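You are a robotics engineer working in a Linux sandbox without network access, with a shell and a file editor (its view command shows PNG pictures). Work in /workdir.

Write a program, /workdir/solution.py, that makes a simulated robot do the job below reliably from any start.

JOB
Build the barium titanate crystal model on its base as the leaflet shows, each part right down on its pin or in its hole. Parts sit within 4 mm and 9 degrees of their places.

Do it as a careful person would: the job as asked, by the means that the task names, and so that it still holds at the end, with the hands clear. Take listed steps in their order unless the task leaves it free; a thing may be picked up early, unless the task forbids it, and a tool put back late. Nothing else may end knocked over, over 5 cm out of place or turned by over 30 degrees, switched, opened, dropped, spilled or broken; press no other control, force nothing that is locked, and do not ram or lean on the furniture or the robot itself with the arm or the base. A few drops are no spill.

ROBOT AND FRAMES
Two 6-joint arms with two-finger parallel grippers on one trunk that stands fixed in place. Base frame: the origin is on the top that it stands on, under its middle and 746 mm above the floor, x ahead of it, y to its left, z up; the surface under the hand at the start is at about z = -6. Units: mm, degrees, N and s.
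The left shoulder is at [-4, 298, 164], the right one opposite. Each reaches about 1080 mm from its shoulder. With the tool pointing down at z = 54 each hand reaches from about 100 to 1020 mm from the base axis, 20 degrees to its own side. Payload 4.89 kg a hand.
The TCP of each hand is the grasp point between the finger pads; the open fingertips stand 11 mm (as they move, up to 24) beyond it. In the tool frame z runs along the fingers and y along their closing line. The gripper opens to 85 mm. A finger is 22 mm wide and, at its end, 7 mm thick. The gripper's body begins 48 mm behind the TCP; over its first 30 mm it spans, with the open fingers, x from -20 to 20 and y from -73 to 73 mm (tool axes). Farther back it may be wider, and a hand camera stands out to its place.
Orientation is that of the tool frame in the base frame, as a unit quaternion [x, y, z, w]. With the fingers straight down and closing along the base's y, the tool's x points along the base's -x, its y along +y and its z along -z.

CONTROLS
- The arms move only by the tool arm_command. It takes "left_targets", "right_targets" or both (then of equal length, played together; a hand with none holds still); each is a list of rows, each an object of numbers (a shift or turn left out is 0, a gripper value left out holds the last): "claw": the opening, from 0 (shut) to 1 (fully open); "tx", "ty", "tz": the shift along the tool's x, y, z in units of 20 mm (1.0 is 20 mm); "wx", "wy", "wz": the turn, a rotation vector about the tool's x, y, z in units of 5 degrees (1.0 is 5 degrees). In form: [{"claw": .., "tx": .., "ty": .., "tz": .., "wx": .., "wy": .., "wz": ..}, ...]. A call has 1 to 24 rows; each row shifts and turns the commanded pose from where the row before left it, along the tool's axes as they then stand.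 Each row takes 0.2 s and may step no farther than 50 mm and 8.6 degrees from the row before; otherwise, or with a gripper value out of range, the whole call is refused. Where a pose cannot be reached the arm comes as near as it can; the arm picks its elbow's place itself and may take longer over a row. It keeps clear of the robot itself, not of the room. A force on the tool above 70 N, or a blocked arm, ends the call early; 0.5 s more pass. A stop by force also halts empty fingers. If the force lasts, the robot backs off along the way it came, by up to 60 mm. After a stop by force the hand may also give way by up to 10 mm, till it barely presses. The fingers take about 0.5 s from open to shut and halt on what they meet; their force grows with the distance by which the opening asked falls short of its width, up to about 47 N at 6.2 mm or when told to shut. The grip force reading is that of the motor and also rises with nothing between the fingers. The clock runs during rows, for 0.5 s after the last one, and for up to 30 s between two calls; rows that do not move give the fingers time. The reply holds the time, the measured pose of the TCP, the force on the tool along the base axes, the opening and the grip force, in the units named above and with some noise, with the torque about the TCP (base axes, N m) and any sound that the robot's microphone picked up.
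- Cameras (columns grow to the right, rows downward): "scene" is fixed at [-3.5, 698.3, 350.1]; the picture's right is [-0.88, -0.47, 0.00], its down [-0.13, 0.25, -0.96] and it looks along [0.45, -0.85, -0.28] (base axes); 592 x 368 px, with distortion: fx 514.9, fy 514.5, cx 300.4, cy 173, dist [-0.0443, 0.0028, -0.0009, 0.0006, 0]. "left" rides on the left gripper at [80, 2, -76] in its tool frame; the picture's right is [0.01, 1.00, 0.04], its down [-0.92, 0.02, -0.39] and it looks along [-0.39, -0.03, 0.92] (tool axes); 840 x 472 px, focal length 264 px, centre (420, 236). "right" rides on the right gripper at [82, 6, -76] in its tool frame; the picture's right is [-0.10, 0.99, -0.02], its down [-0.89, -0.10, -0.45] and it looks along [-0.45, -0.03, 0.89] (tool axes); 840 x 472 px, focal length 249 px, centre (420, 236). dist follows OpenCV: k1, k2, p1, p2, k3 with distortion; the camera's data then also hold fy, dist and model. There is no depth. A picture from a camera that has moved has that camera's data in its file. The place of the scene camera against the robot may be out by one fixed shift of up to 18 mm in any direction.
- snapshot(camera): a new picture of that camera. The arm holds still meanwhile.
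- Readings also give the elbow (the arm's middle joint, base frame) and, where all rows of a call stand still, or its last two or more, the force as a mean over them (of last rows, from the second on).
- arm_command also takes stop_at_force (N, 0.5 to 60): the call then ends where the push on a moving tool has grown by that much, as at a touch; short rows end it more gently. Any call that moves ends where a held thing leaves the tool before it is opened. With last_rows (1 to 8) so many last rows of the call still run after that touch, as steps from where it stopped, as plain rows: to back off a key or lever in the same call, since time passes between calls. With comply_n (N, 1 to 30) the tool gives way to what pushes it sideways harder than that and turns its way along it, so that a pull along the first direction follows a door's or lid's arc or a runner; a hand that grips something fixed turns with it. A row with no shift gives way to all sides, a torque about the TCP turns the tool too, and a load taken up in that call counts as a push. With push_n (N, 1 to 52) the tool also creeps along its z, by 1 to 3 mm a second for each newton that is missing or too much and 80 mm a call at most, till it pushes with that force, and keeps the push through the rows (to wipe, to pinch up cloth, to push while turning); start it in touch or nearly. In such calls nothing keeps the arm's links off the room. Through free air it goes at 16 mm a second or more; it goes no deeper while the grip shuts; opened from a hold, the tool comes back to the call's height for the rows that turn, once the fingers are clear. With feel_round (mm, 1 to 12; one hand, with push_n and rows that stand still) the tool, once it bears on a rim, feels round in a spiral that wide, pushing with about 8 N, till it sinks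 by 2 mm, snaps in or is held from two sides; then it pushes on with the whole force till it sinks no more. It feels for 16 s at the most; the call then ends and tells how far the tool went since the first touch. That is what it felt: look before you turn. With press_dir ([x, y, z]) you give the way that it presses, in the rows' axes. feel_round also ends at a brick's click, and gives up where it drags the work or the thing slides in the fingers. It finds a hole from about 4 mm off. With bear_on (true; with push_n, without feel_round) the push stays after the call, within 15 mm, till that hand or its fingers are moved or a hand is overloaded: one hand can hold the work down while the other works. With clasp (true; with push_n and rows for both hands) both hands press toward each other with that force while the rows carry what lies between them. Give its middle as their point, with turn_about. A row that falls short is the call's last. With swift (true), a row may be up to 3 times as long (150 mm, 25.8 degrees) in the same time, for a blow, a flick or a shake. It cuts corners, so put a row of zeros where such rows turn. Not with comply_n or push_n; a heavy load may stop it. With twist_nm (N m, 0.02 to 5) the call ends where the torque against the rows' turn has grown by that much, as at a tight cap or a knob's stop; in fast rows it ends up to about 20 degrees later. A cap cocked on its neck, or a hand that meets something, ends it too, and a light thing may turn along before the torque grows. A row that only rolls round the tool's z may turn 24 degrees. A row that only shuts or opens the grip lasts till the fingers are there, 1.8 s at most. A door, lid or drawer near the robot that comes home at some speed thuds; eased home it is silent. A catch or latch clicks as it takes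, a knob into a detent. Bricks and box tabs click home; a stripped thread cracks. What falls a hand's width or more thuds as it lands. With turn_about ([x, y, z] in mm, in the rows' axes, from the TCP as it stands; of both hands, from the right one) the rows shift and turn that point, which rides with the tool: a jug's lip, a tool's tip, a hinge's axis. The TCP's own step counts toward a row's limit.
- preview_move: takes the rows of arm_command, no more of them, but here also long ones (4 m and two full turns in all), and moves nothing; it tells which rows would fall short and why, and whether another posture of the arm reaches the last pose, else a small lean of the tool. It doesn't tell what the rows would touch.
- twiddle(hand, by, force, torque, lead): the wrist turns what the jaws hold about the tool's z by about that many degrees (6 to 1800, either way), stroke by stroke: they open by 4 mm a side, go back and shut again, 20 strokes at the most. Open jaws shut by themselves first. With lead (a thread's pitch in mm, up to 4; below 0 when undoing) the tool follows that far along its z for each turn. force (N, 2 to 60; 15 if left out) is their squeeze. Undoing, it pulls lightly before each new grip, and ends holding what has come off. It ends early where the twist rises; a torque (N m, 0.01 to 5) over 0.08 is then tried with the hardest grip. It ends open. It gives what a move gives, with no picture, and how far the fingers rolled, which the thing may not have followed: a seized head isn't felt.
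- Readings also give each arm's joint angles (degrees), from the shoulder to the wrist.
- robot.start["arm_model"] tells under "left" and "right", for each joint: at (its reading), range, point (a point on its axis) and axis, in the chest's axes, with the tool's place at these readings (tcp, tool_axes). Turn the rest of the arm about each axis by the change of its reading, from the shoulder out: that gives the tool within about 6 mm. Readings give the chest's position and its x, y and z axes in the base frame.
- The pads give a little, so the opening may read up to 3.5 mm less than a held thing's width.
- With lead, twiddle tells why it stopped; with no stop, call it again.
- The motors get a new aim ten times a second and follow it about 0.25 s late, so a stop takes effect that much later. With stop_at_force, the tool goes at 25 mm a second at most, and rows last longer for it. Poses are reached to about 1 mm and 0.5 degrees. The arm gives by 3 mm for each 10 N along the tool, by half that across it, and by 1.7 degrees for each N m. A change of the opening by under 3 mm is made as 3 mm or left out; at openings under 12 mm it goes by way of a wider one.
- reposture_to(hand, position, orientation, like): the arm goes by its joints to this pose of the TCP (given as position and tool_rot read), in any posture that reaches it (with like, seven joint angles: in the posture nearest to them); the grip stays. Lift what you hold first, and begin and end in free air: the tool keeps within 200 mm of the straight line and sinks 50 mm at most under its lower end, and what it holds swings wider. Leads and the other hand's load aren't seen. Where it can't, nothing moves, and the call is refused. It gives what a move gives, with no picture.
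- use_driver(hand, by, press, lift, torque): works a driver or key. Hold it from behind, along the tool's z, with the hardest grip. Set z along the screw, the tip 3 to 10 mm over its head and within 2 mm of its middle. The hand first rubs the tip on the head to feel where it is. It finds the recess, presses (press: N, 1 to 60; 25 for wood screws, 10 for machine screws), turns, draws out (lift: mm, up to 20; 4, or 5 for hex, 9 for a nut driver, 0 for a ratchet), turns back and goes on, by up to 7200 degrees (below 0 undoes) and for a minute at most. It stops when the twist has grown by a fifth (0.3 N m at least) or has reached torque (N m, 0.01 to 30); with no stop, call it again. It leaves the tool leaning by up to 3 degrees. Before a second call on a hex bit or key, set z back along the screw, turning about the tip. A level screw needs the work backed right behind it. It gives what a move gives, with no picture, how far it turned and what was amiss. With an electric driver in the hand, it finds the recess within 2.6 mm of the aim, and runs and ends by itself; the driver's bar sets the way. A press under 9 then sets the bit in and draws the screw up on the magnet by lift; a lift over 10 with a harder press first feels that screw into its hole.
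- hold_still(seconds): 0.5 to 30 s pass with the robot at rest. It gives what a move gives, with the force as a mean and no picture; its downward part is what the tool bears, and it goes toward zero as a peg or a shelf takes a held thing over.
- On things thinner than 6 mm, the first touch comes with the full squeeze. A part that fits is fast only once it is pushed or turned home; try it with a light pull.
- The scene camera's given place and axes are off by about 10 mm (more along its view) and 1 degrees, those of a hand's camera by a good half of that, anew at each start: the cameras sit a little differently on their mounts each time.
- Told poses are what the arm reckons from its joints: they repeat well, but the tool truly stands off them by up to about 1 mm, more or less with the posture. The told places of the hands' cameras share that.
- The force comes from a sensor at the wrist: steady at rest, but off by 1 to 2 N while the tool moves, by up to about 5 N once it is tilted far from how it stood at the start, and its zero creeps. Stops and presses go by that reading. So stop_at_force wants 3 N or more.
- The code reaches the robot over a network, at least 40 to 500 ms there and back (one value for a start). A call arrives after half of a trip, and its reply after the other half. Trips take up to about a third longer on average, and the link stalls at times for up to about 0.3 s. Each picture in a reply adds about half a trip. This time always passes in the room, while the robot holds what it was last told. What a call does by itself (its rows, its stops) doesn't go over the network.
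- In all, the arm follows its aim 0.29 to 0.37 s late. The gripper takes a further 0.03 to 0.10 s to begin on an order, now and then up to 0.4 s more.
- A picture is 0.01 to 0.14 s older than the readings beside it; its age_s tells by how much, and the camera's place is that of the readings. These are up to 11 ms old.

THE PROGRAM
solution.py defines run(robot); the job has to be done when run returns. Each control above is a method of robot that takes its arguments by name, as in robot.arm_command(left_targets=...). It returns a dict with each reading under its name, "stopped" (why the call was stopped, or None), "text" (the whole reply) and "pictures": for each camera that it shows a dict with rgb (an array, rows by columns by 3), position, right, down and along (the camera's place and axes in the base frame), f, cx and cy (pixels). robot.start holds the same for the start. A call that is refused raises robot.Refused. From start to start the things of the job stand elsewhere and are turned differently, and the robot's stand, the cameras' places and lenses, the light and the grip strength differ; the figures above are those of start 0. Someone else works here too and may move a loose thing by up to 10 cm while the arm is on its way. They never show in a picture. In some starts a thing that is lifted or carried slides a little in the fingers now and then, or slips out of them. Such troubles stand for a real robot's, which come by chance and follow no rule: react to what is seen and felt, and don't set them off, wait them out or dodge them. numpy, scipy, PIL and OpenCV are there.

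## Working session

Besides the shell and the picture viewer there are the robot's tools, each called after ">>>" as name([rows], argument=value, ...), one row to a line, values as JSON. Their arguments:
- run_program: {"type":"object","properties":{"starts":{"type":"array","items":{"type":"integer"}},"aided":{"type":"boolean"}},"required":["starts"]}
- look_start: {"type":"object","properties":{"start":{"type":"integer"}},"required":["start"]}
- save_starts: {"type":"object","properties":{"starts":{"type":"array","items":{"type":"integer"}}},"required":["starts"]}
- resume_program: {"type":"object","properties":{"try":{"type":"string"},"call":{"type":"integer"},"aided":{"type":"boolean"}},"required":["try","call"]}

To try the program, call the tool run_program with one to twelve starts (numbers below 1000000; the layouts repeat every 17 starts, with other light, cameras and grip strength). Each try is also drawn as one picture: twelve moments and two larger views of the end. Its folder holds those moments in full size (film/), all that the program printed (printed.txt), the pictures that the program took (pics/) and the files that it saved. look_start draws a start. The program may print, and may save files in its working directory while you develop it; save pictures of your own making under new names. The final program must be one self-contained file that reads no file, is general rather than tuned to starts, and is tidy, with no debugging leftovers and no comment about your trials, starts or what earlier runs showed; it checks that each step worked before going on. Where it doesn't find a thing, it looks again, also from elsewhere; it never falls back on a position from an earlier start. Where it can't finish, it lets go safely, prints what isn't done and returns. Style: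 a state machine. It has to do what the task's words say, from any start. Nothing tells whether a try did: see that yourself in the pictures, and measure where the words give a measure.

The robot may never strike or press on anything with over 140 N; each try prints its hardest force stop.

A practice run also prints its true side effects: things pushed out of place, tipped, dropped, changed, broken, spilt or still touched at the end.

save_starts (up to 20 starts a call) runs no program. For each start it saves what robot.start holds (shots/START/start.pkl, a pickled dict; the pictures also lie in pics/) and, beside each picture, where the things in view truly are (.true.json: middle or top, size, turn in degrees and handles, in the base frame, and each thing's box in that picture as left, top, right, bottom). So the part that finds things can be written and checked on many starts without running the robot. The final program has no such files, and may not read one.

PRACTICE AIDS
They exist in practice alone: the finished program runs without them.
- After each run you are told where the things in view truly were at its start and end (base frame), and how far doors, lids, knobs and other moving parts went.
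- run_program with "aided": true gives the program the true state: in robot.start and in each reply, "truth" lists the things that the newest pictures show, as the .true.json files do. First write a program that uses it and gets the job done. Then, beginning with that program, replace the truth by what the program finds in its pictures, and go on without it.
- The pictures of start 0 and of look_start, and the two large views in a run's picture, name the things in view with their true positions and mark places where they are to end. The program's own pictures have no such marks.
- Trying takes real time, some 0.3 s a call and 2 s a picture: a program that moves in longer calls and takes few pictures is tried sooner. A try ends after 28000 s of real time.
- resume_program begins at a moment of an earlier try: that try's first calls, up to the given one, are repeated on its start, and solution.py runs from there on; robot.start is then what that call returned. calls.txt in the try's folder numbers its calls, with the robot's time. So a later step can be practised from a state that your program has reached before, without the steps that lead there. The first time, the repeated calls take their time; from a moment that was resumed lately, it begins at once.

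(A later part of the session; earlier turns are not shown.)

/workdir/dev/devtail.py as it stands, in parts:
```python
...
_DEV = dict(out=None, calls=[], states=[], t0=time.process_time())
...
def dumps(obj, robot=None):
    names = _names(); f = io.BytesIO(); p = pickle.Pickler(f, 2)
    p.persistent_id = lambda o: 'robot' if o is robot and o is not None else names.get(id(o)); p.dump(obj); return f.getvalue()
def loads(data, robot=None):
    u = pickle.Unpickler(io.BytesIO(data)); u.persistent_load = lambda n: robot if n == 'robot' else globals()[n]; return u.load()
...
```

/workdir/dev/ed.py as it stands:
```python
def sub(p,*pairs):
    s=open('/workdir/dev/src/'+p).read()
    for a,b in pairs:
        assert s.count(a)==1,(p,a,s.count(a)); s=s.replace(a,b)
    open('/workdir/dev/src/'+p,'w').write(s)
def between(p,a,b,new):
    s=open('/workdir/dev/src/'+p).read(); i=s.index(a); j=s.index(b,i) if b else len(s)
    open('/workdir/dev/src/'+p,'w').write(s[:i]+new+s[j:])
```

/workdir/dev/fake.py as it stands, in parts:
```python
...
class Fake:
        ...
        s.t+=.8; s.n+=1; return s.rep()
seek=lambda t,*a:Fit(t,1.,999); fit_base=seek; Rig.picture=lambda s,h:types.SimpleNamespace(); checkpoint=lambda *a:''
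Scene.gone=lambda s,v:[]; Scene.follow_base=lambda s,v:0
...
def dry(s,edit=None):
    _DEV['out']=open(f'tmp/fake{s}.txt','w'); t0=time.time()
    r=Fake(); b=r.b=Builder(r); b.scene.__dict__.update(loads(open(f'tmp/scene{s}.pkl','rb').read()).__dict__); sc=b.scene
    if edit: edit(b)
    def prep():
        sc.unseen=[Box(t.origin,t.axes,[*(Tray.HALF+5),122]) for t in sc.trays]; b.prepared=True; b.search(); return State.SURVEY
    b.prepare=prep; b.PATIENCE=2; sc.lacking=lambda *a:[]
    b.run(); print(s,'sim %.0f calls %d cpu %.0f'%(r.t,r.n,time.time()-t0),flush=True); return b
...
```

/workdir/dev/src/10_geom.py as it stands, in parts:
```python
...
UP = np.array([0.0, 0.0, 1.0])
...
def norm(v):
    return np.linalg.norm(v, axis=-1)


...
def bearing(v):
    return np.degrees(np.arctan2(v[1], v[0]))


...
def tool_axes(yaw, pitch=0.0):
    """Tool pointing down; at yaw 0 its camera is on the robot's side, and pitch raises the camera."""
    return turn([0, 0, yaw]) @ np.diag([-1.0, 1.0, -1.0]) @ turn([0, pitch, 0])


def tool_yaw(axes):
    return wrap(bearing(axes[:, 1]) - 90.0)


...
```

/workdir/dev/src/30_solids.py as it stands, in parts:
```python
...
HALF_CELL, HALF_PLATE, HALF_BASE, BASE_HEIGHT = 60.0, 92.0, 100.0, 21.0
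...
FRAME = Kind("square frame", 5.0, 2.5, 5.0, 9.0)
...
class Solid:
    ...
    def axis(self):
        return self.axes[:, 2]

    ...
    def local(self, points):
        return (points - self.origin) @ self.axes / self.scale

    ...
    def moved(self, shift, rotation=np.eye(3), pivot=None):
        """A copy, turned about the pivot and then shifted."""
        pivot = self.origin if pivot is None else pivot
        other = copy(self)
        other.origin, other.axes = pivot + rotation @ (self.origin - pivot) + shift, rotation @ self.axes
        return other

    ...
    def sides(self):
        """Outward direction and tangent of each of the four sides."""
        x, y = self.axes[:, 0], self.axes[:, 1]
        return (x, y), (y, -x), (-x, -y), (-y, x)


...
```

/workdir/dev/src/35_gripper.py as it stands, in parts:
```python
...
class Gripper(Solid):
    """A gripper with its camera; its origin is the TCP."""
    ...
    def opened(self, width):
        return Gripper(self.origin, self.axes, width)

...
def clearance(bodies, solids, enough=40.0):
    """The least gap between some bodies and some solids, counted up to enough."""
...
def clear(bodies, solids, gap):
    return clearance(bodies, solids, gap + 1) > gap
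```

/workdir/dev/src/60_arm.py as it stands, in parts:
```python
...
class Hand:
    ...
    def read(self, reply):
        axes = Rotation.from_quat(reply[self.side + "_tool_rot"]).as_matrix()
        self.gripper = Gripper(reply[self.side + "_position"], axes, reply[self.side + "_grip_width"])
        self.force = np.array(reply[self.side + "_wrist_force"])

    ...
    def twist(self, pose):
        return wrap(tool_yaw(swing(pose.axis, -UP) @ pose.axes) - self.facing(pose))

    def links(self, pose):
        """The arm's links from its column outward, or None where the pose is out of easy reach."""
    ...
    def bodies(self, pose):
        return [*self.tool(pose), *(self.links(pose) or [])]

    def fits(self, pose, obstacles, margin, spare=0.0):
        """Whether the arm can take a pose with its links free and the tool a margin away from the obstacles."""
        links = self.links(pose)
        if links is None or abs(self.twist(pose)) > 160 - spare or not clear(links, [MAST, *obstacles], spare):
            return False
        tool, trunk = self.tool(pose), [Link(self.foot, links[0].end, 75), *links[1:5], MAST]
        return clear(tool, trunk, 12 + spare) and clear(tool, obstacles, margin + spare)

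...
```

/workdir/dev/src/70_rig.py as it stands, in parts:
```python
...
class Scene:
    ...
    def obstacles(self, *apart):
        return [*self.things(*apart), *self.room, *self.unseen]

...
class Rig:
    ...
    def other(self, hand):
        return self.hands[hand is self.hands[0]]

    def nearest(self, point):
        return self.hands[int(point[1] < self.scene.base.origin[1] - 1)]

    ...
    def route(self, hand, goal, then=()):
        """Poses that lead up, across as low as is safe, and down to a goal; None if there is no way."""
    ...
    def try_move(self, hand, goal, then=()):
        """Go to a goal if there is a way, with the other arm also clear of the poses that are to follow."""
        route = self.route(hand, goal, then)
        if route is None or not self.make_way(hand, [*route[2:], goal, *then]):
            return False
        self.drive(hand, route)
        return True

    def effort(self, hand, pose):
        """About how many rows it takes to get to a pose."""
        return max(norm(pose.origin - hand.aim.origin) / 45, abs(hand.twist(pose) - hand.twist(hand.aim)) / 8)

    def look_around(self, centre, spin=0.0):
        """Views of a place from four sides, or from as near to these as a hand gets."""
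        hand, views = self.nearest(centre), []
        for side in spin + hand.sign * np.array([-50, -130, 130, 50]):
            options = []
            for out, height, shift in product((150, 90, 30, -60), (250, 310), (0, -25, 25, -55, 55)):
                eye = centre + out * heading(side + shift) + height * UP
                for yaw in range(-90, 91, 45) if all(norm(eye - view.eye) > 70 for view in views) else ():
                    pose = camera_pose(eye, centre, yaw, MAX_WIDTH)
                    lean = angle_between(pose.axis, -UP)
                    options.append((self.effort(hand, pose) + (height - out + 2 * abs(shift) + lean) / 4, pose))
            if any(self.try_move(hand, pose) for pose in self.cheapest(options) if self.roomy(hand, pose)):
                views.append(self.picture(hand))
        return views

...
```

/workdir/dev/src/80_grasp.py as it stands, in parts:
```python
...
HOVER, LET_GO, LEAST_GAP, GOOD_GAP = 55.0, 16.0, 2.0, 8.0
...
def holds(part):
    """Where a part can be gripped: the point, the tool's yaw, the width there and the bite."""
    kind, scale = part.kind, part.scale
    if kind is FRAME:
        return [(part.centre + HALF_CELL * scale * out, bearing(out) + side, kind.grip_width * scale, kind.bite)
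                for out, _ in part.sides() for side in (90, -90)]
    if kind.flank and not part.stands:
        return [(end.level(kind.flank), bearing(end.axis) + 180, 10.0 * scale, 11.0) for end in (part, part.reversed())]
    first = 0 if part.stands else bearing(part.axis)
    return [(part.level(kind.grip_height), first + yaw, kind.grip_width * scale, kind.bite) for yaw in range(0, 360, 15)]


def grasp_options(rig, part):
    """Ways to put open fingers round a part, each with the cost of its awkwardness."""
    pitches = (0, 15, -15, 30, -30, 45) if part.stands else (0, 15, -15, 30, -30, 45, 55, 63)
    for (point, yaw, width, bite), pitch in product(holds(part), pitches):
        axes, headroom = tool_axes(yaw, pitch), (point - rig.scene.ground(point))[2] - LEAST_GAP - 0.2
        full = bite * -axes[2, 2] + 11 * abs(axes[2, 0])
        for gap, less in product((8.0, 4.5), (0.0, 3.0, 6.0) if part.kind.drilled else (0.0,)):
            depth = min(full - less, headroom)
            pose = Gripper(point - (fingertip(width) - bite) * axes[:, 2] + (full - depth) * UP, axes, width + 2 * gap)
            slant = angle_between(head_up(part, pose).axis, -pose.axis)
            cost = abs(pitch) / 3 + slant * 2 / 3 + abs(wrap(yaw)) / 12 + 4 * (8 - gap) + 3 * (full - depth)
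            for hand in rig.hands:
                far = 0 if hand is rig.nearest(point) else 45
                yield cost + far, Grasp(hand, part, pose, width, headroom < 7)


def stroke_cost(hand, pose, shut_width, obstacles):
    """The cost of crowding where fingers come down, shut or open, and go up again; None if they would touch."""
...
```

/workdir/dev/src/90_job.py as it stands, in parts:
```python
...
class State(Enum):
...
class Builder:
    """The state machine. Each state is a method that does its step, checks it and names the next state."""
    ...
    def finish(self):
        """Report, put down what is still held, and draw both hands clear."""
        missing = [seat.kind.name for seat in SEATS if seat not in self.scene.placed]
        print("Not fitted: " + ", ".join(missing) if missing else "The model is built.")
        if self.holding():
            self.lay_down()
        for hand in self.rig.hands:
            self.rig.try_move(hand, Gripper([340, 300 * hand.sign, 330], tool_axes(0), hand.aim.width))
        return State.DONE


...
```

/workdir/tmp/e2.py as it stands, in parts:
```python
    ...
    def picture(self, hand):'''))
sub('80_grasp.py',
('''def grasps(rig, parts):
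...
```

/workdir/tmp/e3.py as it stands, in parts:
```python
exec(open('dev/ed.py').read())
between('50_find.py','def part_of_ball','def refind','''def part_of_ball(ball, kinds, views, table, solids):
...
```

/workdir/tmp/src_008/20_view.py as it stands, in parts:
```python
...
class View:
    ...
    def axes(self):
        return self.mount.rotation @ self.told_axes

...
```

```bash
cd /workdir && sed -i 's/types.SimpleNamespace();/types.SimpleNamespace(eye=h.aim.at(CAMERA_PLACE));/' dev/fake.py
(timeout 550 python dev/fake.py 1 3 4 5 6 8 > tmp/o1.txt 2>&1 & timeout 550 python dev/fake.py 9 10 11 13 15 16 > tmp/o2.txt 2>&1; wait); cat tmp/o1.txt tmp/o2.txt | cut -c1-120 | head -60
```

```text
v4 v4 The model is built.
1 sim 513 calls 211 cpu 69
v4 v4 The model is built.
3 sim 549 calls 220 cpu 75
v4 v4 approach: no stalked red ball is within reach
v4 approach: no stalked red ball is within reach
v4 approach: no stalked red ball is within reach
Not fitted: stalked red ball, blue centre ball, drilled red ball, corner rod, corner rod, corner rod, corner rod, square
4 sim 254 calls 101 cpu 27
v4 v4 The model is built.
5 sim 539 calls 215 cpu 73
v4 v4 The model is built.
6 sim 542 calls 221 cpu 68
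v4 v4 approach: no stalked red ball is within reach
v4 approach: no stalked red ball is within reach
v4 approach: no stalked red ball is within reach
Not fitted: stalked red ball, blue centre ball, drilled red ball, corner rod, corner rod, corner rod, corner rod, square
8 sim 234 calls 98 cpu 30
v4 v4 approach: no square frame is within reach
v4 approach: no square frame is within reach
v4 approach: no square frame is within reach
Not fitted: square frame, green ball, green ball, green ball, green ball
9 sim 418 calls 167 cpu 57
v4 v4 The model is built.
10 sim 531 calls 216 cpu 75
v4 v4 The model is built.
11 sim 537 calls 215 cpu 214
v4 v4 The model is built.
13 sim 527 calls 211 cpu 76
v4 v4 The model is built.
15 sim 527 calls 211 cpu 74
```

```bash
cd /workdir && cat > tmp/t.py <<'E'
exec(open('dev/fake.py').read())
_DEV['out']=open('/dev/null','w')
r=Fake(); b=r.b=Builder(r); b.scene.__dict__.update(loads(open('tmp/scene9.pkl','rb').read()).__dict__); sc=b.scene
fr=[p for p in sc.loose if p.kind is FRAME][0]; sc.loose=[fr]
print(fr.origin,bearing(fr.axes[:,0]),sc.base.origin,[ (x.origin,bearing(x.axes[:,0])) for x in sc.room])
from collections import Counter
C=Counter()
for cost,g in grasp_options(b.rig,fr):
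    h,p,pose=g[:3]
    if h.links(pose) is None: C[h.side,'links']+=1; continue
    if not clear(h.bodies(pose),[p],2): C[h.side,'self']+=1; continue
    c=stroke_cost(h,pose,g.width,sc.obstacles(p))
    if c is None: C[h.side,'stroke']+=1; continue
    high=max(HOVER, sc.base.table + 175 - pose.origin[2])
    ok=b.rig.route(h,pose.moved(high*UP)) is not None
    C[h.side,'route',ok]+=1
    print(h.side,round(cost),round(c),pose.origin,round(tool_yaw(pose.axes)),pose.axis,ok) if C[h.side,'route',ok]<4 else 0
print(C)
E
python tmp/t.py; tail -5 tmp/fake16.txt | cut -c1-150; grep -c . tmp/fake16.txt
```

```text
[ 281.47 -381.75   17.68] -8.282487820521476 [ 345.42 -158.35   16.34] [(array([ 345.42, -158.35,  -53.28]), np.float64(0.0)), (array([ 590.08, -181.93,  140.39]), np.float64(-2.0)), (array([ 882.75, -126.11,   -3.28]), np.float64(-2.0)), (array([433.11, 676.05,  -3.28]), np.float64(84.0)), (array([ 306.11, -908.33,   -3.28]), np.float64(-92.99999999999999))]
Counter({('left', 'stroke'): 70, ('right', 'stroke'): 54, ('right', 'links'): 42, ('left', 'links'): 26})
[0] load [0. 0. 0.] [0. 0. 0.] 1.00 999
[0] bearer [0. 0. 0.] 0.00 1.00 999
[0] == INSERT 14 
[0] right 17 t 392.20 [ 257.   -184.36  132.02] err [-0.    0.    2.65] [ 0. -0.  0.] F [0 0 0] w 13.28 None 
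[0] depth0 [-0.    0.   -0.35]
405
```

```bash
cd /workdir && cat >> tmp/t.py <<'E'
tr=sc.trays[1]; print(type(tr),tr.origin,bearing(tr.axes[:,0]),tr.local(fr.origin))
for cost,g in grasp_options(b.rig,fr):
    h,p,pose=g[:3]
    if h.side=='right' and pose.axis[2]<-.99:
        print(round(cost),tr.local(pose.origin),round(tool_yaw(pose.axes)),pose.width,[round(clearance([pose.opened(w)],[tr]),1) for w in (pose.width,g.width)], h.links(pose) is not None and h.fits(pose,[],0,3))
E
python tmp/t.py | tail -18
```

```text
Counter({('left', 'stroke'): 70, ('right', 'stroke'): 54, ('right', 'links'): 42, ('left', 'links'): 26})
<class '__main__.RodTray'> [ 292.91 -439.56    6.06] -167.1812232579599 [ -1.79 -63.07  12.44]
7 [-57.75 -41.46  31.68] 82 20.6697206971852 [np.float64(-3.3), np.float64(-3.5)] True
21 [-57.75 -41.46  31.68] 82 13.669720697185198 [np.float64(-3.7), np.float64(-3.5)] True
8 [-57.75 -41.46  31.68] -98 20.6697206971852 [np.float64(-3.3), np.float64(-3.5)] True
22 [-57.75 -41.46  31.68] -98 13.669720697185198 [np.float64(-3.7), np.float64(-3.5)] True
15 [ -23.38 -119.04   31.64] 172 20.6697206971852 [np.float64(-3.7), np.float64(-1.2)] False
29 [ -23.38 -119.04   31.64] 172 13.669720697185198 [np.float64(-2.1), np.float64(-1.2)] False
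1 [ -23.38 -119.04   31.64] -8 20.6697206971852 [np.float64(-3.7), np.float64(-1.2)] True
15 [ -23.38 -119.04   31.64] -8 13.669720697185198 [np.float64(-2.1), np.float64(-1.2)] True
8 [ 54.2  -84.66  31.19] -98 20.6697206971852 [np.float64(-3.6), np.float64(-3.3)] False
22 [ 54.2  -84.66  31.19] -98 13.669720697185198 [np.float64(-3.3), np.float64(-3.3)] False
7 [ 54.2  -84.66  31.19] 82 20.6697206971852 [np.float64(-3.6), np.float64(-3.3)] False
21 [ 54.2  -84.66  31.19] 82 13.669720697185198 [np.float64(-3.3), np.float64(-3.3)] False
1 [19.82 -7.09 31.23] -8 20.6697206971852 [np.float64(-3.3), np.float64(-2.4)] False
15 [19.82 -7.09 31.23] -8 13.669720697185198 [np.float64(-2.5), np.float64(-2.4)] False
15 [19.82 -7.09 31.23] 172 20.6697206971852 [np.float64(-3.3), np.float64(-2.4)] False
29 [19.82 -7.09 31.23] 172 13.669720697185198 [np.float64(-2.5), np.float64(-2.4)] False
```

```bash
cd /workdir && cat > tmp/e4.py <<'E'
exec(open('dev/ed.py').read())
sub('80_grasp.py',
('''        return [(part.centre + HALF_CELL * scale * out, bearing(out) + side, kind.grip_width * scale, kind.bite)
                for out, _ in part.sides() for side in (90, -90)]''',
'''        return [(part.centre + HALF_CELL * scale * out + shift * along, bearing(out) + side,
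                 kind.grip_width * scale, kind.bite)
                for (out, along), side, shift in product(part.sides(), (90, -90), (0, 11, -11, 22, -22))]'''),
('''+ 4 * (8 - gap) + 3 * (full - depth)
''','''+ 4 * (8 - gap) + 3 * (full - depth)
            cost += 3 * (norm(point - part.centre) - HALF_CELL * part.scale) if part.kind is FRAME else 0
'''))
E
python tmp/e4.py; (timeout 500 python dev/fake.py 9 > tmp/o1.txt 2>&1 & timeout 500 python -m cProfile -s cumtime dev/fake.py 11 > tmp/o2.txt 2>&1; wait); cat tmp/o1.txt | cut -c1-120; grep -E "src/|sim " tmp/o2.txt | head -5;  sed -n 1,40p tmp/o2.txt | cut -c1-130
```

```text
v4 v4 The model is built.
9 sim 538 calls 217 cpu 78
11 sim 537 calls 215 cpu 276
v4 v4 The model is built.
11 sim 537 calls 215 cpu 276
         195506197 function calls (195431183 primitive calls) in 277.044 seconds

   Ordered by: cumulative time

   ncalls  tottime  percall  cumtime  percall filename:lineno(function)
    540/1    0.009    0.000  277.099  277.099 {built-in method builtins.exec}
        1    0.000    0.000  277.099  277.099 fake.py:1(<module>)
        1    0.000    0.000  276.414  276.414 fake.py:25(dry)
        1    0.003    0.003  276.410  276.410 90_job.py:30(run)
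      194    0.006    0.000  193.960    1.000 70_rig.py:197(try_move)
35930/35789    0.027    0.000  185.396    0.005 {built-in method builtins.any}
        3    0.010    0.003  183.799   61.266 70_rig.py:209(look_around)
      164    0.002    0.000  182.926    1.115 70_rig.py:220(<genexpr>)
        1    0.000    0.000  182.015  182.015 90_job.py:314(inspect)
      194    0.020    0.000  169.946    0.876 70_rig.py:182(make_way)
     6473    0.046    0.000  168.703    0.026 70_rig.py:191(<genexpr>)
21015/20916    0.048    0.000  161.781    0.008 {built-in method builtins.all}
   156257   28.823    0.000  150.446    0.001 35_gripper.py:80(clearance)
   155965    0.244    0.000  148.999    0.001 35_gripper.py:93(clear)
     2771    0.095    0.000  142.133    0.051 70_rig.py:147(route)
     2577    0.027    0.000  120.527    0.047 70_rig.py:174(step_aside)
    36386    0.211    0.000  113.906    0.003 60_arm.py:74(fits)
    11548    0.019    0.000  107.323    0.009 70_rig.py:153(free)
    44285    0.182    0.000  107.276    0.002 70_rig.py:154(<genexpr>)
 11437482   93.053    0.000   93.053    0.000 {method 'reduce' of 'numpy.ufunc' objects}
  6579866    4.257    0.000   91.501    0.000 10_geom.py:20(norm)
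  6579866   23.073    0.000   86.630    0.000 _linalg.py:2623(norm)
       60    0.016    0.000   71.099    1.185 90_job.py:187(stereo)
       60    0.165    0.003   71.051    1.184 70_rig.py:227(watch)
   324369    0.695    0.000   67.570    0.000 30_solids.py:99(distance)
     6531    0.171    0.000   56.625    0.009 70_rig.py:233(dimness)
     7523    0.021    0.000   53.859    0.007 70_rig.py:171(apart)
    63381    0.128    0.000   53.819    0.001 70_rig.py:172(<genexpr>)
   548389    8.454    0.000   53.714    0.000 30_solids.py:54(box_distance)
     6531    5.461    0.001   51.039    0.008 20_view.py:36(unhidden)
       40    0.001    0.000   49.723    1.243 90_job.py:199(see_load)
   554142    0.242    0.000   29.163    0.000 {method 'max' of 'numpy.ndarray' objects}
   554142    0.148    0.000   28.920    0.000 _methods.py:41(_amax)
```

```bash
cd /workdir && grep -B6 -A6 "INSPECT" tmp/fake11.txt | cut -c1-110; cat > tmp/t.py <<'E'
exec(open('dev/fake.py').read())
def ins(s):
    open('tmp/b11.pkl','wb').write(dumps([(h.aim) for h in s.rig.hands]+[s.scene.placed])); 
    L,R=s.rig.hands
    for h in (L,R): print(h.aim.origin,tool_yaw(h.aim.axes),h.aim.axis,h.twist(h.aim))
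    print('gap',clearance(L.bodies(L.aim),R.bodies(R.aim),99),clearance(R.bodies(R.aim),L.bodies(L.aim),99))
    for h,o in ((L,R),(R,L)):
        r=s.rig.route(h,Gripper([340,300*h.sign,330],tool_axes(0),h.aim.width))
        print(h.side,r and [round(clearance(h.bodies(p),o.bodies(o.aim),99)) for p in r])
    return State.DONE
Builder.inspect=ins
dry(11)
E
python tmp/t.py
```

```text
[0] right 2 t 518.00 [ 285.24 -128.15  156.77] err [-0.   -0.    1.82] [0. 0. 0.] F [0 0 0] w 51.23 None 
[0] right 5 t 519.80 [ 285.24 -128.15  212.32] err [-0.   -0.    1.28] [ 0. -0.  0.] F [0 0 0] w 51.23 None 
[0] base [0. 0. 0.] 1.00 999 [0. 0. 0.] 1.00 999
[0] shown green ball 1.00 999
[0] offset [ 0.  0. -0.] 0.00
[0] == APPROACH 20 
[0] == INSPECT 20 
[0] left 12 t 523.00 [ 435.77 -210.49  194.95] err [0.   0.   0.15] [-0. -0. -0.] F [0 0 0] w 85.00 None 
[0] left 14 t 526.60 [444.27 -39.33 202.79] err [0.   0.   0.11] [-0. -0. -0.] F [0 0 0] w 85.00 None 
[0] right 4 t 528.20 [ 320.46 -201.45  220.  ] err [-0.    0.    0.89] [0. 0. 0.] F [0 0 0] w 51.23 None 
[0] left 6 t 530.20 [323.35  50.22 225.32] err [ 0.   -0.    0.07] [-0. -0. -0.] F [0 0 0] w 85.00 None 
[0] left 8 t 532.60 [487.14  -2.91 218.94] err [0.   0.   0.05] [ 0. -0.  0.] F [0 0 0] w 85.00 None 
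[0] shown drilled red ball 1.00 999
v4 v4 [464.82 -97.64 163.63] -45.0 [-0.49  0.11 -0.87] -12.935546576892051
[ 285.24 -128.15  212.7 ] 0.00736990371842694 [ 0.03  0.01 -1.  ] -31.42919506769553
gap 99 99
left [99, 96, 83, 85, 91, 99, 99, 99, 99, 99, 99, 99]
right [99, 99, 99, 99, 99, 99, 99]
11 sim 520 calls 208 cpu 64
```

```bash
cd /workdir && cat > tmp/e5.py <<'E'
exec(open('dev/ed.py').read())
sub('70_rig.py',
('''    def effort(self, hand, pose):''','''    def withdraw(self, hand):
        """Take a hand high up on its own side of the base."""
        aside = self.scene.base.origin[1] + 280 * hand.sign
        return any(self.try_move(hand, Gripper([ahead, aside, 300], tool_axes(0), hand.aim.width)) for ahead in (350, 420))

    def effort(self, hand, pose):'''),
('''        hand, views = self.nearest(centre), []
''','''        hand, views = self.nearest(centre), []
        if norm((self.other(hand).aim.origin - centre)[:2]) < 250:
            self.withdraw(self.other(hand))
'''))
sub('90_job.py',('''            self.rig.try_move(hand, Gripper([340, 300 * hand.sign, 330], tool_axes(0), hand.aim.width))
''','''            self.rig.withdraw(hand)
'''))
E
python tmp/e5.py; (timeout 500 python dev/fake.py 11 > tmp/o1.txt 2>&1 & timeout 500 python dev/fake.py 16 > tmp/o2.txt 2>&1; wait); cat tmp/o1.txt tmp/o2.txt| cut -c1-120; python dev/build.py; rm -rf tmp/src_009; cp -r dev/src tmp/src_009
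```

```text
v4 v4 The model is built.
11 sim 540 calls 216 cpu 63
v4 v4 The model is built.
16 sim 543 calls 217 cpu 64
1962 lines
```

>>> run_program(starts=[0,2,7,12,14,8])

```text
start 0: the program ran to its end; ended at 5588 s after 4666 calls; force stops 0; side effects: none; picture: runs/010_start0/film.png
truly, at the start (base frame, mm): crystal model base middle [344.0, -85.0, 12.0], turned -90.0 degrees; green ball middle [235.0, 273.0, 20.0], turned -36.0 degrees; green ball middle [289.0, 253.0, 20.0], turned -168.0 degrees; corner rod middle [245.0, -411.0, 59.0], turned -99.0 degrees; green ball middle [217.0, 212.0, 20.0], turned 51.0 degrees; green ball middle [318.0, 184.0, 20.0], turned 60.0 degrees; corner rod middle [299.0, -413.0, 59.0], turned -134.0 degrees; green ball middle [306.0, 138.0, 20.0], turned -27.0 degrees; corner rod middle [350.0, -392.0, 59.0], turned 59.0 degrees; green ball middle [307.0, 69.0, 20.0], turned -97.0 degrees; corner rod middle [426.0, -401.0, 60.0], turned -94.0 degrees; stalked red ball middle [242.0, -466.0, 47.0], turned 173.0 degrees; stalked red ball middle [291.0, -452.0, 47.0], turned -66.0 degrees; stalked red ball middle [337.0, -452.0, 47.0], turned -102.0 degrees; stalked red ball middle [412.0, -475.0, 47.0], turned 101.0 degrees; drilled red ball middle [375.0, 281.0, 17.0], turned 122.0 degrees
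truly, at the end (base frame, mm): crystal model base middle [345.0, -85.0, 12.0], turned -90.0 degrees; green ball middle [235.0, 274.0, 20.0], turned -36.0 degrees; green ball middle [314.0, 235.0, 20.0], turned -168.0 degrees; corner rod middle [262.0, -455.0, 9.0], turned -162.0 degrees; green ball middle [286.0, -143.0, 31.0], turned 67.0 degrees; green ball middle [318.0, 185.0, 20.0], turned 60.0 degrees; corner rod middle [286.0, -25.0, 87.0], turned -135.0 degrees; green ball middle [404.0, -27.0, 31.0], turned -59.0 degrees; green ball middle [306.0, 138.0, 20.0], turned -27.0 degrees; corner rod middle [403.0, -143.0, 87.0], turned 58.0 degrees; green ball middle [286.0, -26.0, 31.0], turned 37.0 degrees; green ball middle [403.0, -143.0, 31.0], turned -97.0 degrees; corner rod middle [404.0, -27.0, 87.0], turned -66.0 degrees; stalked red ball middle [286.0, -84.0, 60.0], turned 128.0 degrees; stalked red ball middle [344.0, -143.0, 60.0], turned -141.0 degrees; stalked red ball middle [403.0, -85.0, 60.0], turned -147.0 degrees
approach: a green ball is no longer where it was
approach: no corner rod is within reach
approach: no corner rod is within reach
approach: no corner rod is within reach
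approach: no corner rod is within reach
approach: no corner rod is within reach
approach: no corner rod is within reach
approach: no corner rod is within reach
approach: no corner rod is within reach
approach: no corner rod is within reach
approach: no corner rod is within reach
approach: no corner rod is within reach
approach: no corner rod is within reach
approach: no corner rod is within reach
approach: no corner rod is within reach
approach: no corner rod is within reach
Not fitted: corner rod, square frame, green ball, green ball, green ball, green ball

start 2: the program ran to its end; ended at 2284 s after 3720 calls; force stops 0; side effects: none; picture: runs/010_start2/film.png
truly, at the start (base frame, mm): crystal model base middle [353.0, -24.0, 13.0], turned -88.0 degrees; green ball middle [192.0, 312.0, 21.0], turned -163.0 degrees; green ball middle [249.0, 338.0, 21.0], turned -22.0 degrees; corner rod middle [275.0, -347.0, 60.0], turned -87.0 degrees; green ball middle [190.0, 263.0, 21.0], turned 45.0 degrees; green ball middle [246.0, 256.0, 21.0], turned 2.0 degrees; corner rod middle [331.0, -344.0, 60.0], turned -87.0 degrees; green ball middle [215.0, 183.0, 21.0], turned 133.0 degrees; green ball middle [267.0, 206.0, 21.0], turned -93.0 degrees; corner rod middle [388.0, -341.0, 60.0], turned 163.0 degrees; green ball middle [222.0, 113.0, 21.0], turned -154.0 degrees; green ball middle [284.0, 157.0, 21.0], turned 52.0 degrees; corner rod middle [433.0, -353.0, 58.0], turned 31.0 degrees; stalked red ball middle [278.0, -408.0, 49.0], turned -87.0 degrees; stalked red ball middle [334.0, -406.0, 49.0], turned -87.0 degrees; stalked red ball middle [373.0, -422.0, 47.0], turned 81.0 degrees
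truly, at the end (base frame, mm): crystal model base middle [353.0, -24.0, 13.0], turned -88.0 degrees; green ball middle [299.0, -83.0, 145.0], turned 12.0 degrees; green ball middle [412.0, -79.0, 145.0], turned -22.0 degrees; corner rod middle [298.0, -83.0, 86.0], turned -117.0 degrees; green ball middle [294.0, 30.0, 145.0], turned 106.0 degrees; green ball middle [298.0, -83.0, 31.0], turned -29.0 degrees; corner rod middle [294.0, 31.0, 86.0], turned -87.0 degrees; green ball middle [407.0, 35.0, 31.0], turned 87.0 degrees; green ball middle [294.0, 30.0, 31.0], turned -48.0 degrees; corner rod middle [412.0, -79.0, 86.0], turned -166.0 degrees; green ball middle [412.0, -79.0, 31.0], turned -124.0 degrees; green ball middle [408.0, 35.0, 145.0], turned 6.0 degrees; corner rod middle [408.0, 35.0, 86.0], turned 15.0 degrees; stalked red ball middle [410.0, -22.0, 60.0], turned 32.0 degrees; stalked red ball middle [355.0, -81.0, 60.0], turned -132.0 degrees; stalked red ball middle [351.0, 33.0, 60.0], turned 81.0 degrees
approach: a green ball is no longer where it was
approach: a corner rod is no longer where it was
approach: a corner rod is no longer where it was
approach: a green ball is no longer where it was
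The model is built.

start 7: the program ran to its end; ended at 1861 s after 3398 calls; force stops 0; side effects: none; picture: runs/010_start7/film.png
truly, at the start (base frame, mm): crystal model base middle [345.0, 10.0, 10.0], turned -87.0 degrees; green ball middle [400.0, -366.0, 18.0], turned 104.0 degrees; green ball middle [353.0, -343.0, 18.0], turned -136.0 degrees; corner rod middle [408.0, 347.0, 57.0], turned -58.0 degrees; green ball middle [432.0, -266.0, 18.0], turned 173.0 degrees; green ball middle [340.0, -292.0, 18.0], turned 95.0 degrees; corner rod middle [378.0, 337.0, 57.0], turned 64.0 degrees; green ball middle [405.0, -218.0, 18.0], turned 95.0 degrees; green ball middle [335.0, -224.0, 18.0], turned -172.0 degrees; corner rod middle [295.0, 349.0, 57.0], turned -126.0 degrees; green ball middle [380.0, -138.0, 18.0], turned -104.0 degrees; green ball middle [322.0, -174.0, 18.0], turned -80.0 degrees; corner rod middle [236.0, 377.0, 57.0], turned -3.0 degrees; stalked red ball middle [430.0, 417.0, 47.0], turned 89.0 degrees; stalked red ball middle [371.0, 419.0, 47.0], turned 89.0 degrees; stalked red ball middle [294.0, 405.0, 45.0], turned 178.0 degrees
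truly, at the end (base frame, mm): crystal model base middle [345.0, 10.0, 10.0], turned -87.0 degrees; green ball middle [284.0, 66.0, 146.0], turned 149.0 degrees; green ball middle [290.0, -51.0, 146.0], turned 180.0 degrees; corner rod middle [284.0, 66.0, 85.0], turned -57.0 degrees; green ball middle [284.0, 65.0, 29.0], turned 173.0 degrees; green ball middle [401.0, 71.0, 146.0], turned 169.0 degrees; corner rod middle [407.0, -46.0, 85.0], turned 65.0 degrees; green ball middle [407.0, -46.0, 29.0], turned 109.0 degrees; green ball middle [290.0, -52.0, 29.0], turned -144.0 degrees; corner rod middle [401.0, 71.0, 85.0], turned -126.0 degrees; green ball middle [401.0, 72.0, 29.0], turned -105.0 degrees; green ball middle [407.0, -45.0, 146.0], turned -125.0 degrees; corner rod middle [290.0, -51.0, 85.0], turned 73.0 degrees; stalked red ball middle [404.0, 13.0, 58.0], turned 89.0 degrees; stalked red ball middle [342.0, 69.0, 58.0], turned 89.0 degrees; stalked red ball middle [348.0, -49.0, 58.0], turned -152.0 degrees
grasp: the fingers met something beside the drilled red ball
grasp: the fingers met something beside the drilled red ball
grasp: the fingers met something beside the drilled red ball
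grasp: the fingers met something beside the drilled red ball
The model is built.

start 12: the program ran to its end; ended at 1916 s after 3428 calls; force stops 0; side effects: none; picture: runs/010_start12/film.png
truly, at the start (base frame, mm): crystal model base middle [336.0, -98.0, 10.0], turned -94.0 degrees; green ball middle [249.0, 291.0, 18.0], turned -15.0 degrees; green ball middle [319.0, 284.0, 18.0], turned 178.0 degrees; corner rod middle [293.0, -372.0, 56.0], turned 31.0 degrees; green ball middle [243.0, 212.0, 18.0], turned 170.0 degrees; green ball middle [309.0, 215.0, 18.0], turned -45.0 degrees; corner rod middle [350.0, -397.0, 58.0], turned -93.0 degrees; green ball middle [296.0, 131.0, 18.0], turned 30.0 degrees; green ball middle [358.0, 133.0, 18.0], turned 43.0 degrees; corner rod middle [407.0, -400.0, 58.0], turned -93.0 degrees; green ball middle [290.0, 74.0, 18.0], turned -165.0 degrees; green ball middle [340.0, 85.0, 18.0], turned 86.0 degrees; corner rod middle [465.0, -403.0, 58.0], turned -93.0 degrees; stalked red ball middle [272.0, -464.0, 45.0], turned 87.0 degrees; stalked red ball middle [341.0, -474.0, 45.0], turned 11.0 degrees; stalked red ball middle [404.0, -462.0, 46.0], turned -93.0 degrees
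truly, at the end (base frame, mm): crystal model base middle [336.0, -99.0, 10.0], turned -95.0 degrees; green ball middle [274.0, -152.0, 143.0], turned 44.0 degrees; green ball middle [284.0, -37.0, 28.0], turned 179.0 degrees; corner rod middle [284.0, -36.0, 83.0], turned 31.0 degrees; green ball middle [389.0, -161.0, 28.0], turned 170.0 degrees; green ball middle [399.0, -46.0, 28.0], turned -45.0 degrees; corner rod middle [274.0, -151.0, 83.0], turned -96.0 degrees; green ball middle [398.0, -47.0, 143.0], turned 31.0 degrees; green ball middle [285.0, -37.0, 143.0], turned 73.0 degrees; corner rod middle [389.0, -161.0, 83.0], turned -93.0 degrees; green ball middle [274.0, -151.0, 28.0], turned 170.0 degrees; green ball middle [389.0, -161.0, 143.0], turned 56.0 degrees; corner rod middle [399.0, -46.0, 83.0], turned -123.0 degrees; stalked red ball middle [279.0, -94.0, 57.0], turned 86.0 degrees; stalked red ball middle [331.0, -156.0, 57.0], turned 10.0 degrees; stalked red ball middle [341.0, -42.0, 57.0], turned -123.0 degrees
The model is built.

start 14: the program ran to its end; ended at 1314 s after 1205 calls; force stops 0; side effects: none; picture: runs/010_start14/film.png
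truly, at the start (base frame, mm): crystal model base middle [387.0, 14.0, 13.0], turned -100.0 degrees; green ball middle [300.0, -152.0, 21.0], turned 66.0 degrees; green ball middle [375.0, -149.0, 21.0], turned 126.0 degrees; corner rod middle [265.0, 242.0, 61.0], turned -1.0 degrees; green ball middle [279.0, -220.0, 21.0], turned 51.0 degrees; green ball middle [331.0, -231.0, 21.0], turned 166.0 degrees; corner rod middle [312.0, 252.0, 63.0], turned -88.0 degrees; green ball middle [259.0, -288.0, 21.0], turned -8.0 degrees; green ball middle [331.0, -287.0, 21.0], turned -31.0 degrees; corner rod middle [387.0, 245.0, 61.0], turned 120.0 degrees; green ball middle [210.0, -351.0, 21.0], turned 173.0 degrees; green ball middle [308.0, -377.0, 21.0], turned 96.0 degrees; corner rod middle [421.0, 244.0, 61.0], turned -86.0 degrees; stalked red ball middle [257.0, 168.0, 50.0], turned -12.0 degrees; stalked red ball middle [315.0, 187.0, 52.0], turned -88.0 degrees; stalked red ball middle [375.0, 188.0, 52.0], turned -88.0 degrees
truly, at the end (base frame, mm): crystal model base middle [387.0, 14.0, 13.0], turned -100.0 degrees; green ball middle [458.0, 62.0, 154.0], turned 66.0 degrees; green ball middle [458.0, 62.0, 32.0], turned 77.0 degrees; corner rod middle [317.0, -36.0, 91.0], turned -1.0 degrees; green ball middle [436.0, -57.0, 154.0], turned 51.0 degrees; green ball middle [436.0, -57.0, 32.0], turned -145.0 degrees; corner rod middle [458.0, 62.0, 91.0], turned -77.0 degrees; green ball middle [317.0, -36.0, 32.0], turned -7.0 degrees; green ball middle [338.0, 84.0, 32.0], turned 43.0 degrees; corner rod middle [436.0, -57.0, 91.0], turned 120.0 degrees; green ball middle [317.0, -36.0, 154.0], turned -36.0 degrees; green ball middle [338.0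, 84.0, 154.0], turned 66.0 degrees; corner rod middle [338.0, 84.0, 91.0], turned -71.0 degrees; stalked red ball middle [447.0, 3.0, 63.0], turned -12.0 degrees; stalked red ball middle [328.0, 24.0, 63.0], turned -118.0 degrees; stalked red ball middle [376.0, -46.0, 63.0], turned -103.0 degrees
approach: a drilled red ball is no longer where it was
The model is built.

start 8: the program ran to its end; ended at 4162 s after 3002 calls; force stops 0; side effects: none; picture: runs/010_start8/film.png
truly, at the start (base frame, mm): crystal model base middle [340.0, -148.0, 12.0], turned -94.0 degrees; green ball middle [231.0, 215.0, 20.0], turned -110.0 degrees; green ball middle [304.0, 207.0, 20.0], turned 133.0 degrees; corner rod middle [197.0, -430.0, 60.0], turned -99.0 degrees; green ball middle [250.0, 174.0, 20.0], turned -68.0 degrees; green ball middle [322.0, 159.0, 20.0], turned 77.0 degrees; corner rod middle [254.0, -439.0, 60.0], turned -99.0 degrees; green ball middle [257.0, 88.0, 20.0], turned 60.0 degrees; green ball middle [315.0, 112.0, 20.0], turned 107.0 degrees; corner rod middle [333.0, -442.0, 58.0], turned -166.0 degrees; green ball middle [262.0, 21.0, 20.0], turned 176.0 degrees; green ball middle [337.0, 44.0, 20.0], turned 115.0 degrees; corner rod middle [367.0, -457.0, 60.0], turned -99.0 degrees; stalked red ball middle [187.0, -492.0, 49.0], turned -99.0 degrees; stalked red ball middle [244.0, -500.0, 49.0], turned -99.0 degrees; stalked red ball middle [284.0, -511.0, 47.0], turned -69.0 degrees
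truly, at the end (base frame, mm): crystal model base middle [340.0, -149.0, 12.0], turned -94.0 degrees; green ball middle [230.0, 215.0, 20.0], turned -110.0 degrees; green ball middle [304.0, 207.0, 20.0], turned 133.0 degrees; corner rod middle [287.0, -87.0, 86.0], turned -1.0 degrees; green ball middle [250.0, 174.0, 20.0], turned -68.0 degrees; green ball middle [279.0, -202.0, 31.0], turned 137.0 degrees; corner rod middle [394.0, -210.0, 86.0], turned -98.0 degrees; green ball middle [402.0, -95.0, 31.0], turned 61.0 degrees; green ball middle [315.0, 112.0, 20.0], turned 107.0 degrees; corner rod middle [328.0, -377.0, 19.0], turned -22.0 degrees; green ball middle [394.0, -210.0, 31.0], turned 178.0 degrees; green ball middle [287.0, -87.0, 31.0], turned 71.0 degrees; corner rod middle [402.0, -95.0, 86.0], turned -109.0 degrees; stalked red ball middle [283.0, -145.0, 59.0], turned -129.0 degrees; stalked red ball middle [336.0, -206.0, 59.0], turned -69.0 degrees; stalked red ball middle [398.0, -152.0, 59.0], turned -69.0 degrees
approach: a corner rod is no longer where it was
approach: no corner rod is within reach
approach: a corner rod is no longer where it was
approach: no corner rod is within reach
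approach: no corner rod is within reach
approach: no corner rod is within reach
approach: no corner rod is within reach
approach: no corner rod is within reach
approach: no corner rod is within reach
approach: no corner rod is within reach
approach: no corner rod is within reach
approach: no corner rod is within reach
approach: no corner rod is within reach
approach: no corner rod is within reach
approach: no corner rod is within reach
approach: a corner rod is no longer where it was
approach: no corner rod is within reach
approach: no corner rod is within reach
Not fitted: corner rod, square frame, green ball, green ball, green ball, green ball
```

```bash
cd /workdir; for s in 0 2 7 12 14 8; do echo $s $(grep -c preview runs/010_start$s/out.txt) $(tail -1 runs/010_start$s/out.txt); done; cat runs/010_start*/out.txt | grep preview | sed -E 's/^\[[0-9]+\] //; s/[-0-9.]+//g; s/ +/ /g' | sort | uniq -c | sort -rn | head -12 | cut -c1-250; grep preview runs/010_start12/out.txt | sed -n '1p;2p;500p;1500p' | cut -c1-300
```

```text
0 2359 [4666] real 5908.73
2 2844 [3720] real 3563.64
7 2504 [3398] real 3013.23
12 2588 [3428] real 3159.98
14 630 [1205] real 1899.37
8 589 [3002] real 4215.28
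   1259 preview right hand would fall short: row , , , , , (row : the arm would meet the other arm; short by mm and degrees; no clear posture reaches the last pose from here; it does with the [ ]
   1062 preview right hand would fall short: row , , , (row : the arm would meet the other arm; short by mm and degrees; no clear posture reaches the last pose from here; it does with the tool tur [ ]
   1030 preview right hand would fall short: row , , , , (row : the arm would meet the other arm; short by mm and degrees; no clear posture reaches the last pose from here; it does with the tool [ ]
    955 preview right hand would fall short: row , , , , , , (row : the arm would meet the other arm; short by mm and degrees; no clear posture reaches the last pose from here; it does with [ ]
    523 preview right hand would fall short: row , , (row : the arm would meet the other arm; short by mm and degrees; no clear posture reaches the last pose from here; it does with the tool turned [ ]
    442 preview right hand would fall short: row , , , , , , , (row : the arm would meet the other arm; short by mm and degrees; no clear posture reaches the last pose from here; it does w [ ]
    440 preview left hand would fall short: row , , , , , , (row : the arm would meet the other arm; short by mm and degrees; no clear posture reaches the last pose from here; it does with t [ ]
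    402 preview left hand would fall short: row , , , , , (row : the arm would meet the other arm; short by mm and degrees; no clear posture reaches the last pose from here; it does with the t [ ]
    362 preview left hand would fall short: row , , , , (row : the arm would meet the other arm; short by mm and degrees; no clear posture reaches the last pose from here; it does with the tool [ ]
    289 preview left hand would fall short: row , , , (row : the arm would meet the other arm; short by mm and degrees; no clear posture reaches the last pose from here; it does with the tool turn [ ]
    236 preview right hand would fall short: row , , (row : the arm would meet the other arm; short by mm and degrees; no clear posture reaches the last pose from here; it does with the tool turned b [ ]
    229 preview left hand would fall short: row , , , , , , , (row : the arm would meet the other arm; short by mm and degrees; no clear posture reaches the last pose from here; it does wi [ ]
[172] preview right hand would fall short: row 10, 11, 12, 13, 14, 15 (row 10: the arm would meet the other arm; short by 42.0 mm and 0.0 degrees; no clear posture reaches the last pose from here; it does with the  [ 395.3  -102.     95.64]
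[173] preview right hand would fall short: row 10, 11, 12, 13, 14, 15, 16 (row 10: the arm would meet the other arm; short by 37.0 mm and 0.0 degrees; no clear posture reaches the last pose from here; it does with  [ 395.3  -102.     95.64]
[717] preview right hand would fall short: row 18, 19, 20 (row 18: the arm would meet the other arm; short by 14.0 mm and 0.0 degrees; no clear posture reaches the last pose from here; it does with the tool turned  [ 394.51 -101.45   95.49]
[1918] preview left hand would fall short: row 14, 15, 16, 17, 18, 19, 20, 21, 22 (row 14: the arm would meet the other arm; short by 7.0 mm and 5.0 degrees; no clear posture reaches the last pose from here; it does [336.68 -98.49 133.05]
```

```bash
cd /workdir && for s in 0 2 7 12 14 8; do grep preview runs/010_start$s/out.txt | grep -v "other arm" | sed -E 's/^\[[0-9]+\] preview ([a-z]+).*\(row [0-9]+: ([^;]*);.*/\1 \2/' | sort | uniq -c | sort -rn | head -4 | sed "s/^/$s/" | cut -c1-150; done; for s in 0 8; do echo; grep -v -E "preview|\] (left|right) " runs/010_start$s/out.txt | grep -n -E "==|!!" | grep -B1 -A3 "!!" | head -24 | cut -c1-100; done
```

```text
2     36 right the arm would meet the robot's body
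8     78 right the arm would meet the robot's body

121:[144] == APPROACH 4 #27 cpu 36
125:[149] !! a green ball is no longer where it was 
126:[149] == RECOVER 4 #28 cpu 37
127:[150] == SURVEY 4 #29 cpu 37
132:[162] == APPROACH 4 #30 cpu 42
--
439:[3040] == APPROACH 14 #154 cpu 542
440:[3040] !! no corner rod is within reach 
441:[3040] == RECOVER 14 #155 cpu 542
442:[3041] == SURVEY 14 #156 cpu 542
445:[3055] == SURVEY 14 #157 cpu 547
--
468:[3160] == APPROACH 14 #165 cpu 569
469:[3160] !! no corner rod is within reach 
470:[3160] == RECOVER 14 #166 cpu 569
471:[3161] == SURVEY 14 #167 cpu 569
474:[3173] == SURVEY 14 #168 cpu 572
--
496:[3272] == APPROACH 14 #176 cpu 591
497:[3272] !! no corner rod is within reach 
498:[3272] == RECOVER 14 #177 cpu 591
499:[3273] == SURVEY 14 #178 cpu 591
502:[3285] == SURVEY 14 #179 cpu 596
--

301:[781] == APPROACH 11 #90 cpu 161
303:[784] !! a corner rod is no longer where it was 
304:[784] == RECOVER 11 #91 cpu 161
305:[785] == SURVEY 11 #92 cpu 161
313:[797] == SURVEY 11 #93 cpu 166
--
375:[976] == APPROACH 13 #114 cpu 199
376:[976] !! no corner rod is within reach 
377:[976] == RECOVER 13 #115 cpu 199
378:[977] == SURVEY 13 #116 cpu 199
381:[989] == SURVEY 13 #117 cpu 203
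--
398:[1085] == APPROACH 13 #121 cpu 216
400:[1088] !! a corner rod is no longer where it was 
401:[1088] == RECOVER 13 #122 cpu 217
402:[1089] == SURVEY 13 #123 cpu 217
406:[1101] == SURVEY 13 #124 cpu 220
--
445:[1262] == APPROACH 14 #138 cpu 251
446:[1262] !! no corner rod is within reach 
447:[1262] == RECOVER 14 #139 cpu 251
448:[1263] == SURVEY 14 #140 cpu 251
451:[1277] == SURVEY 14 #141 cpu 255
--
```

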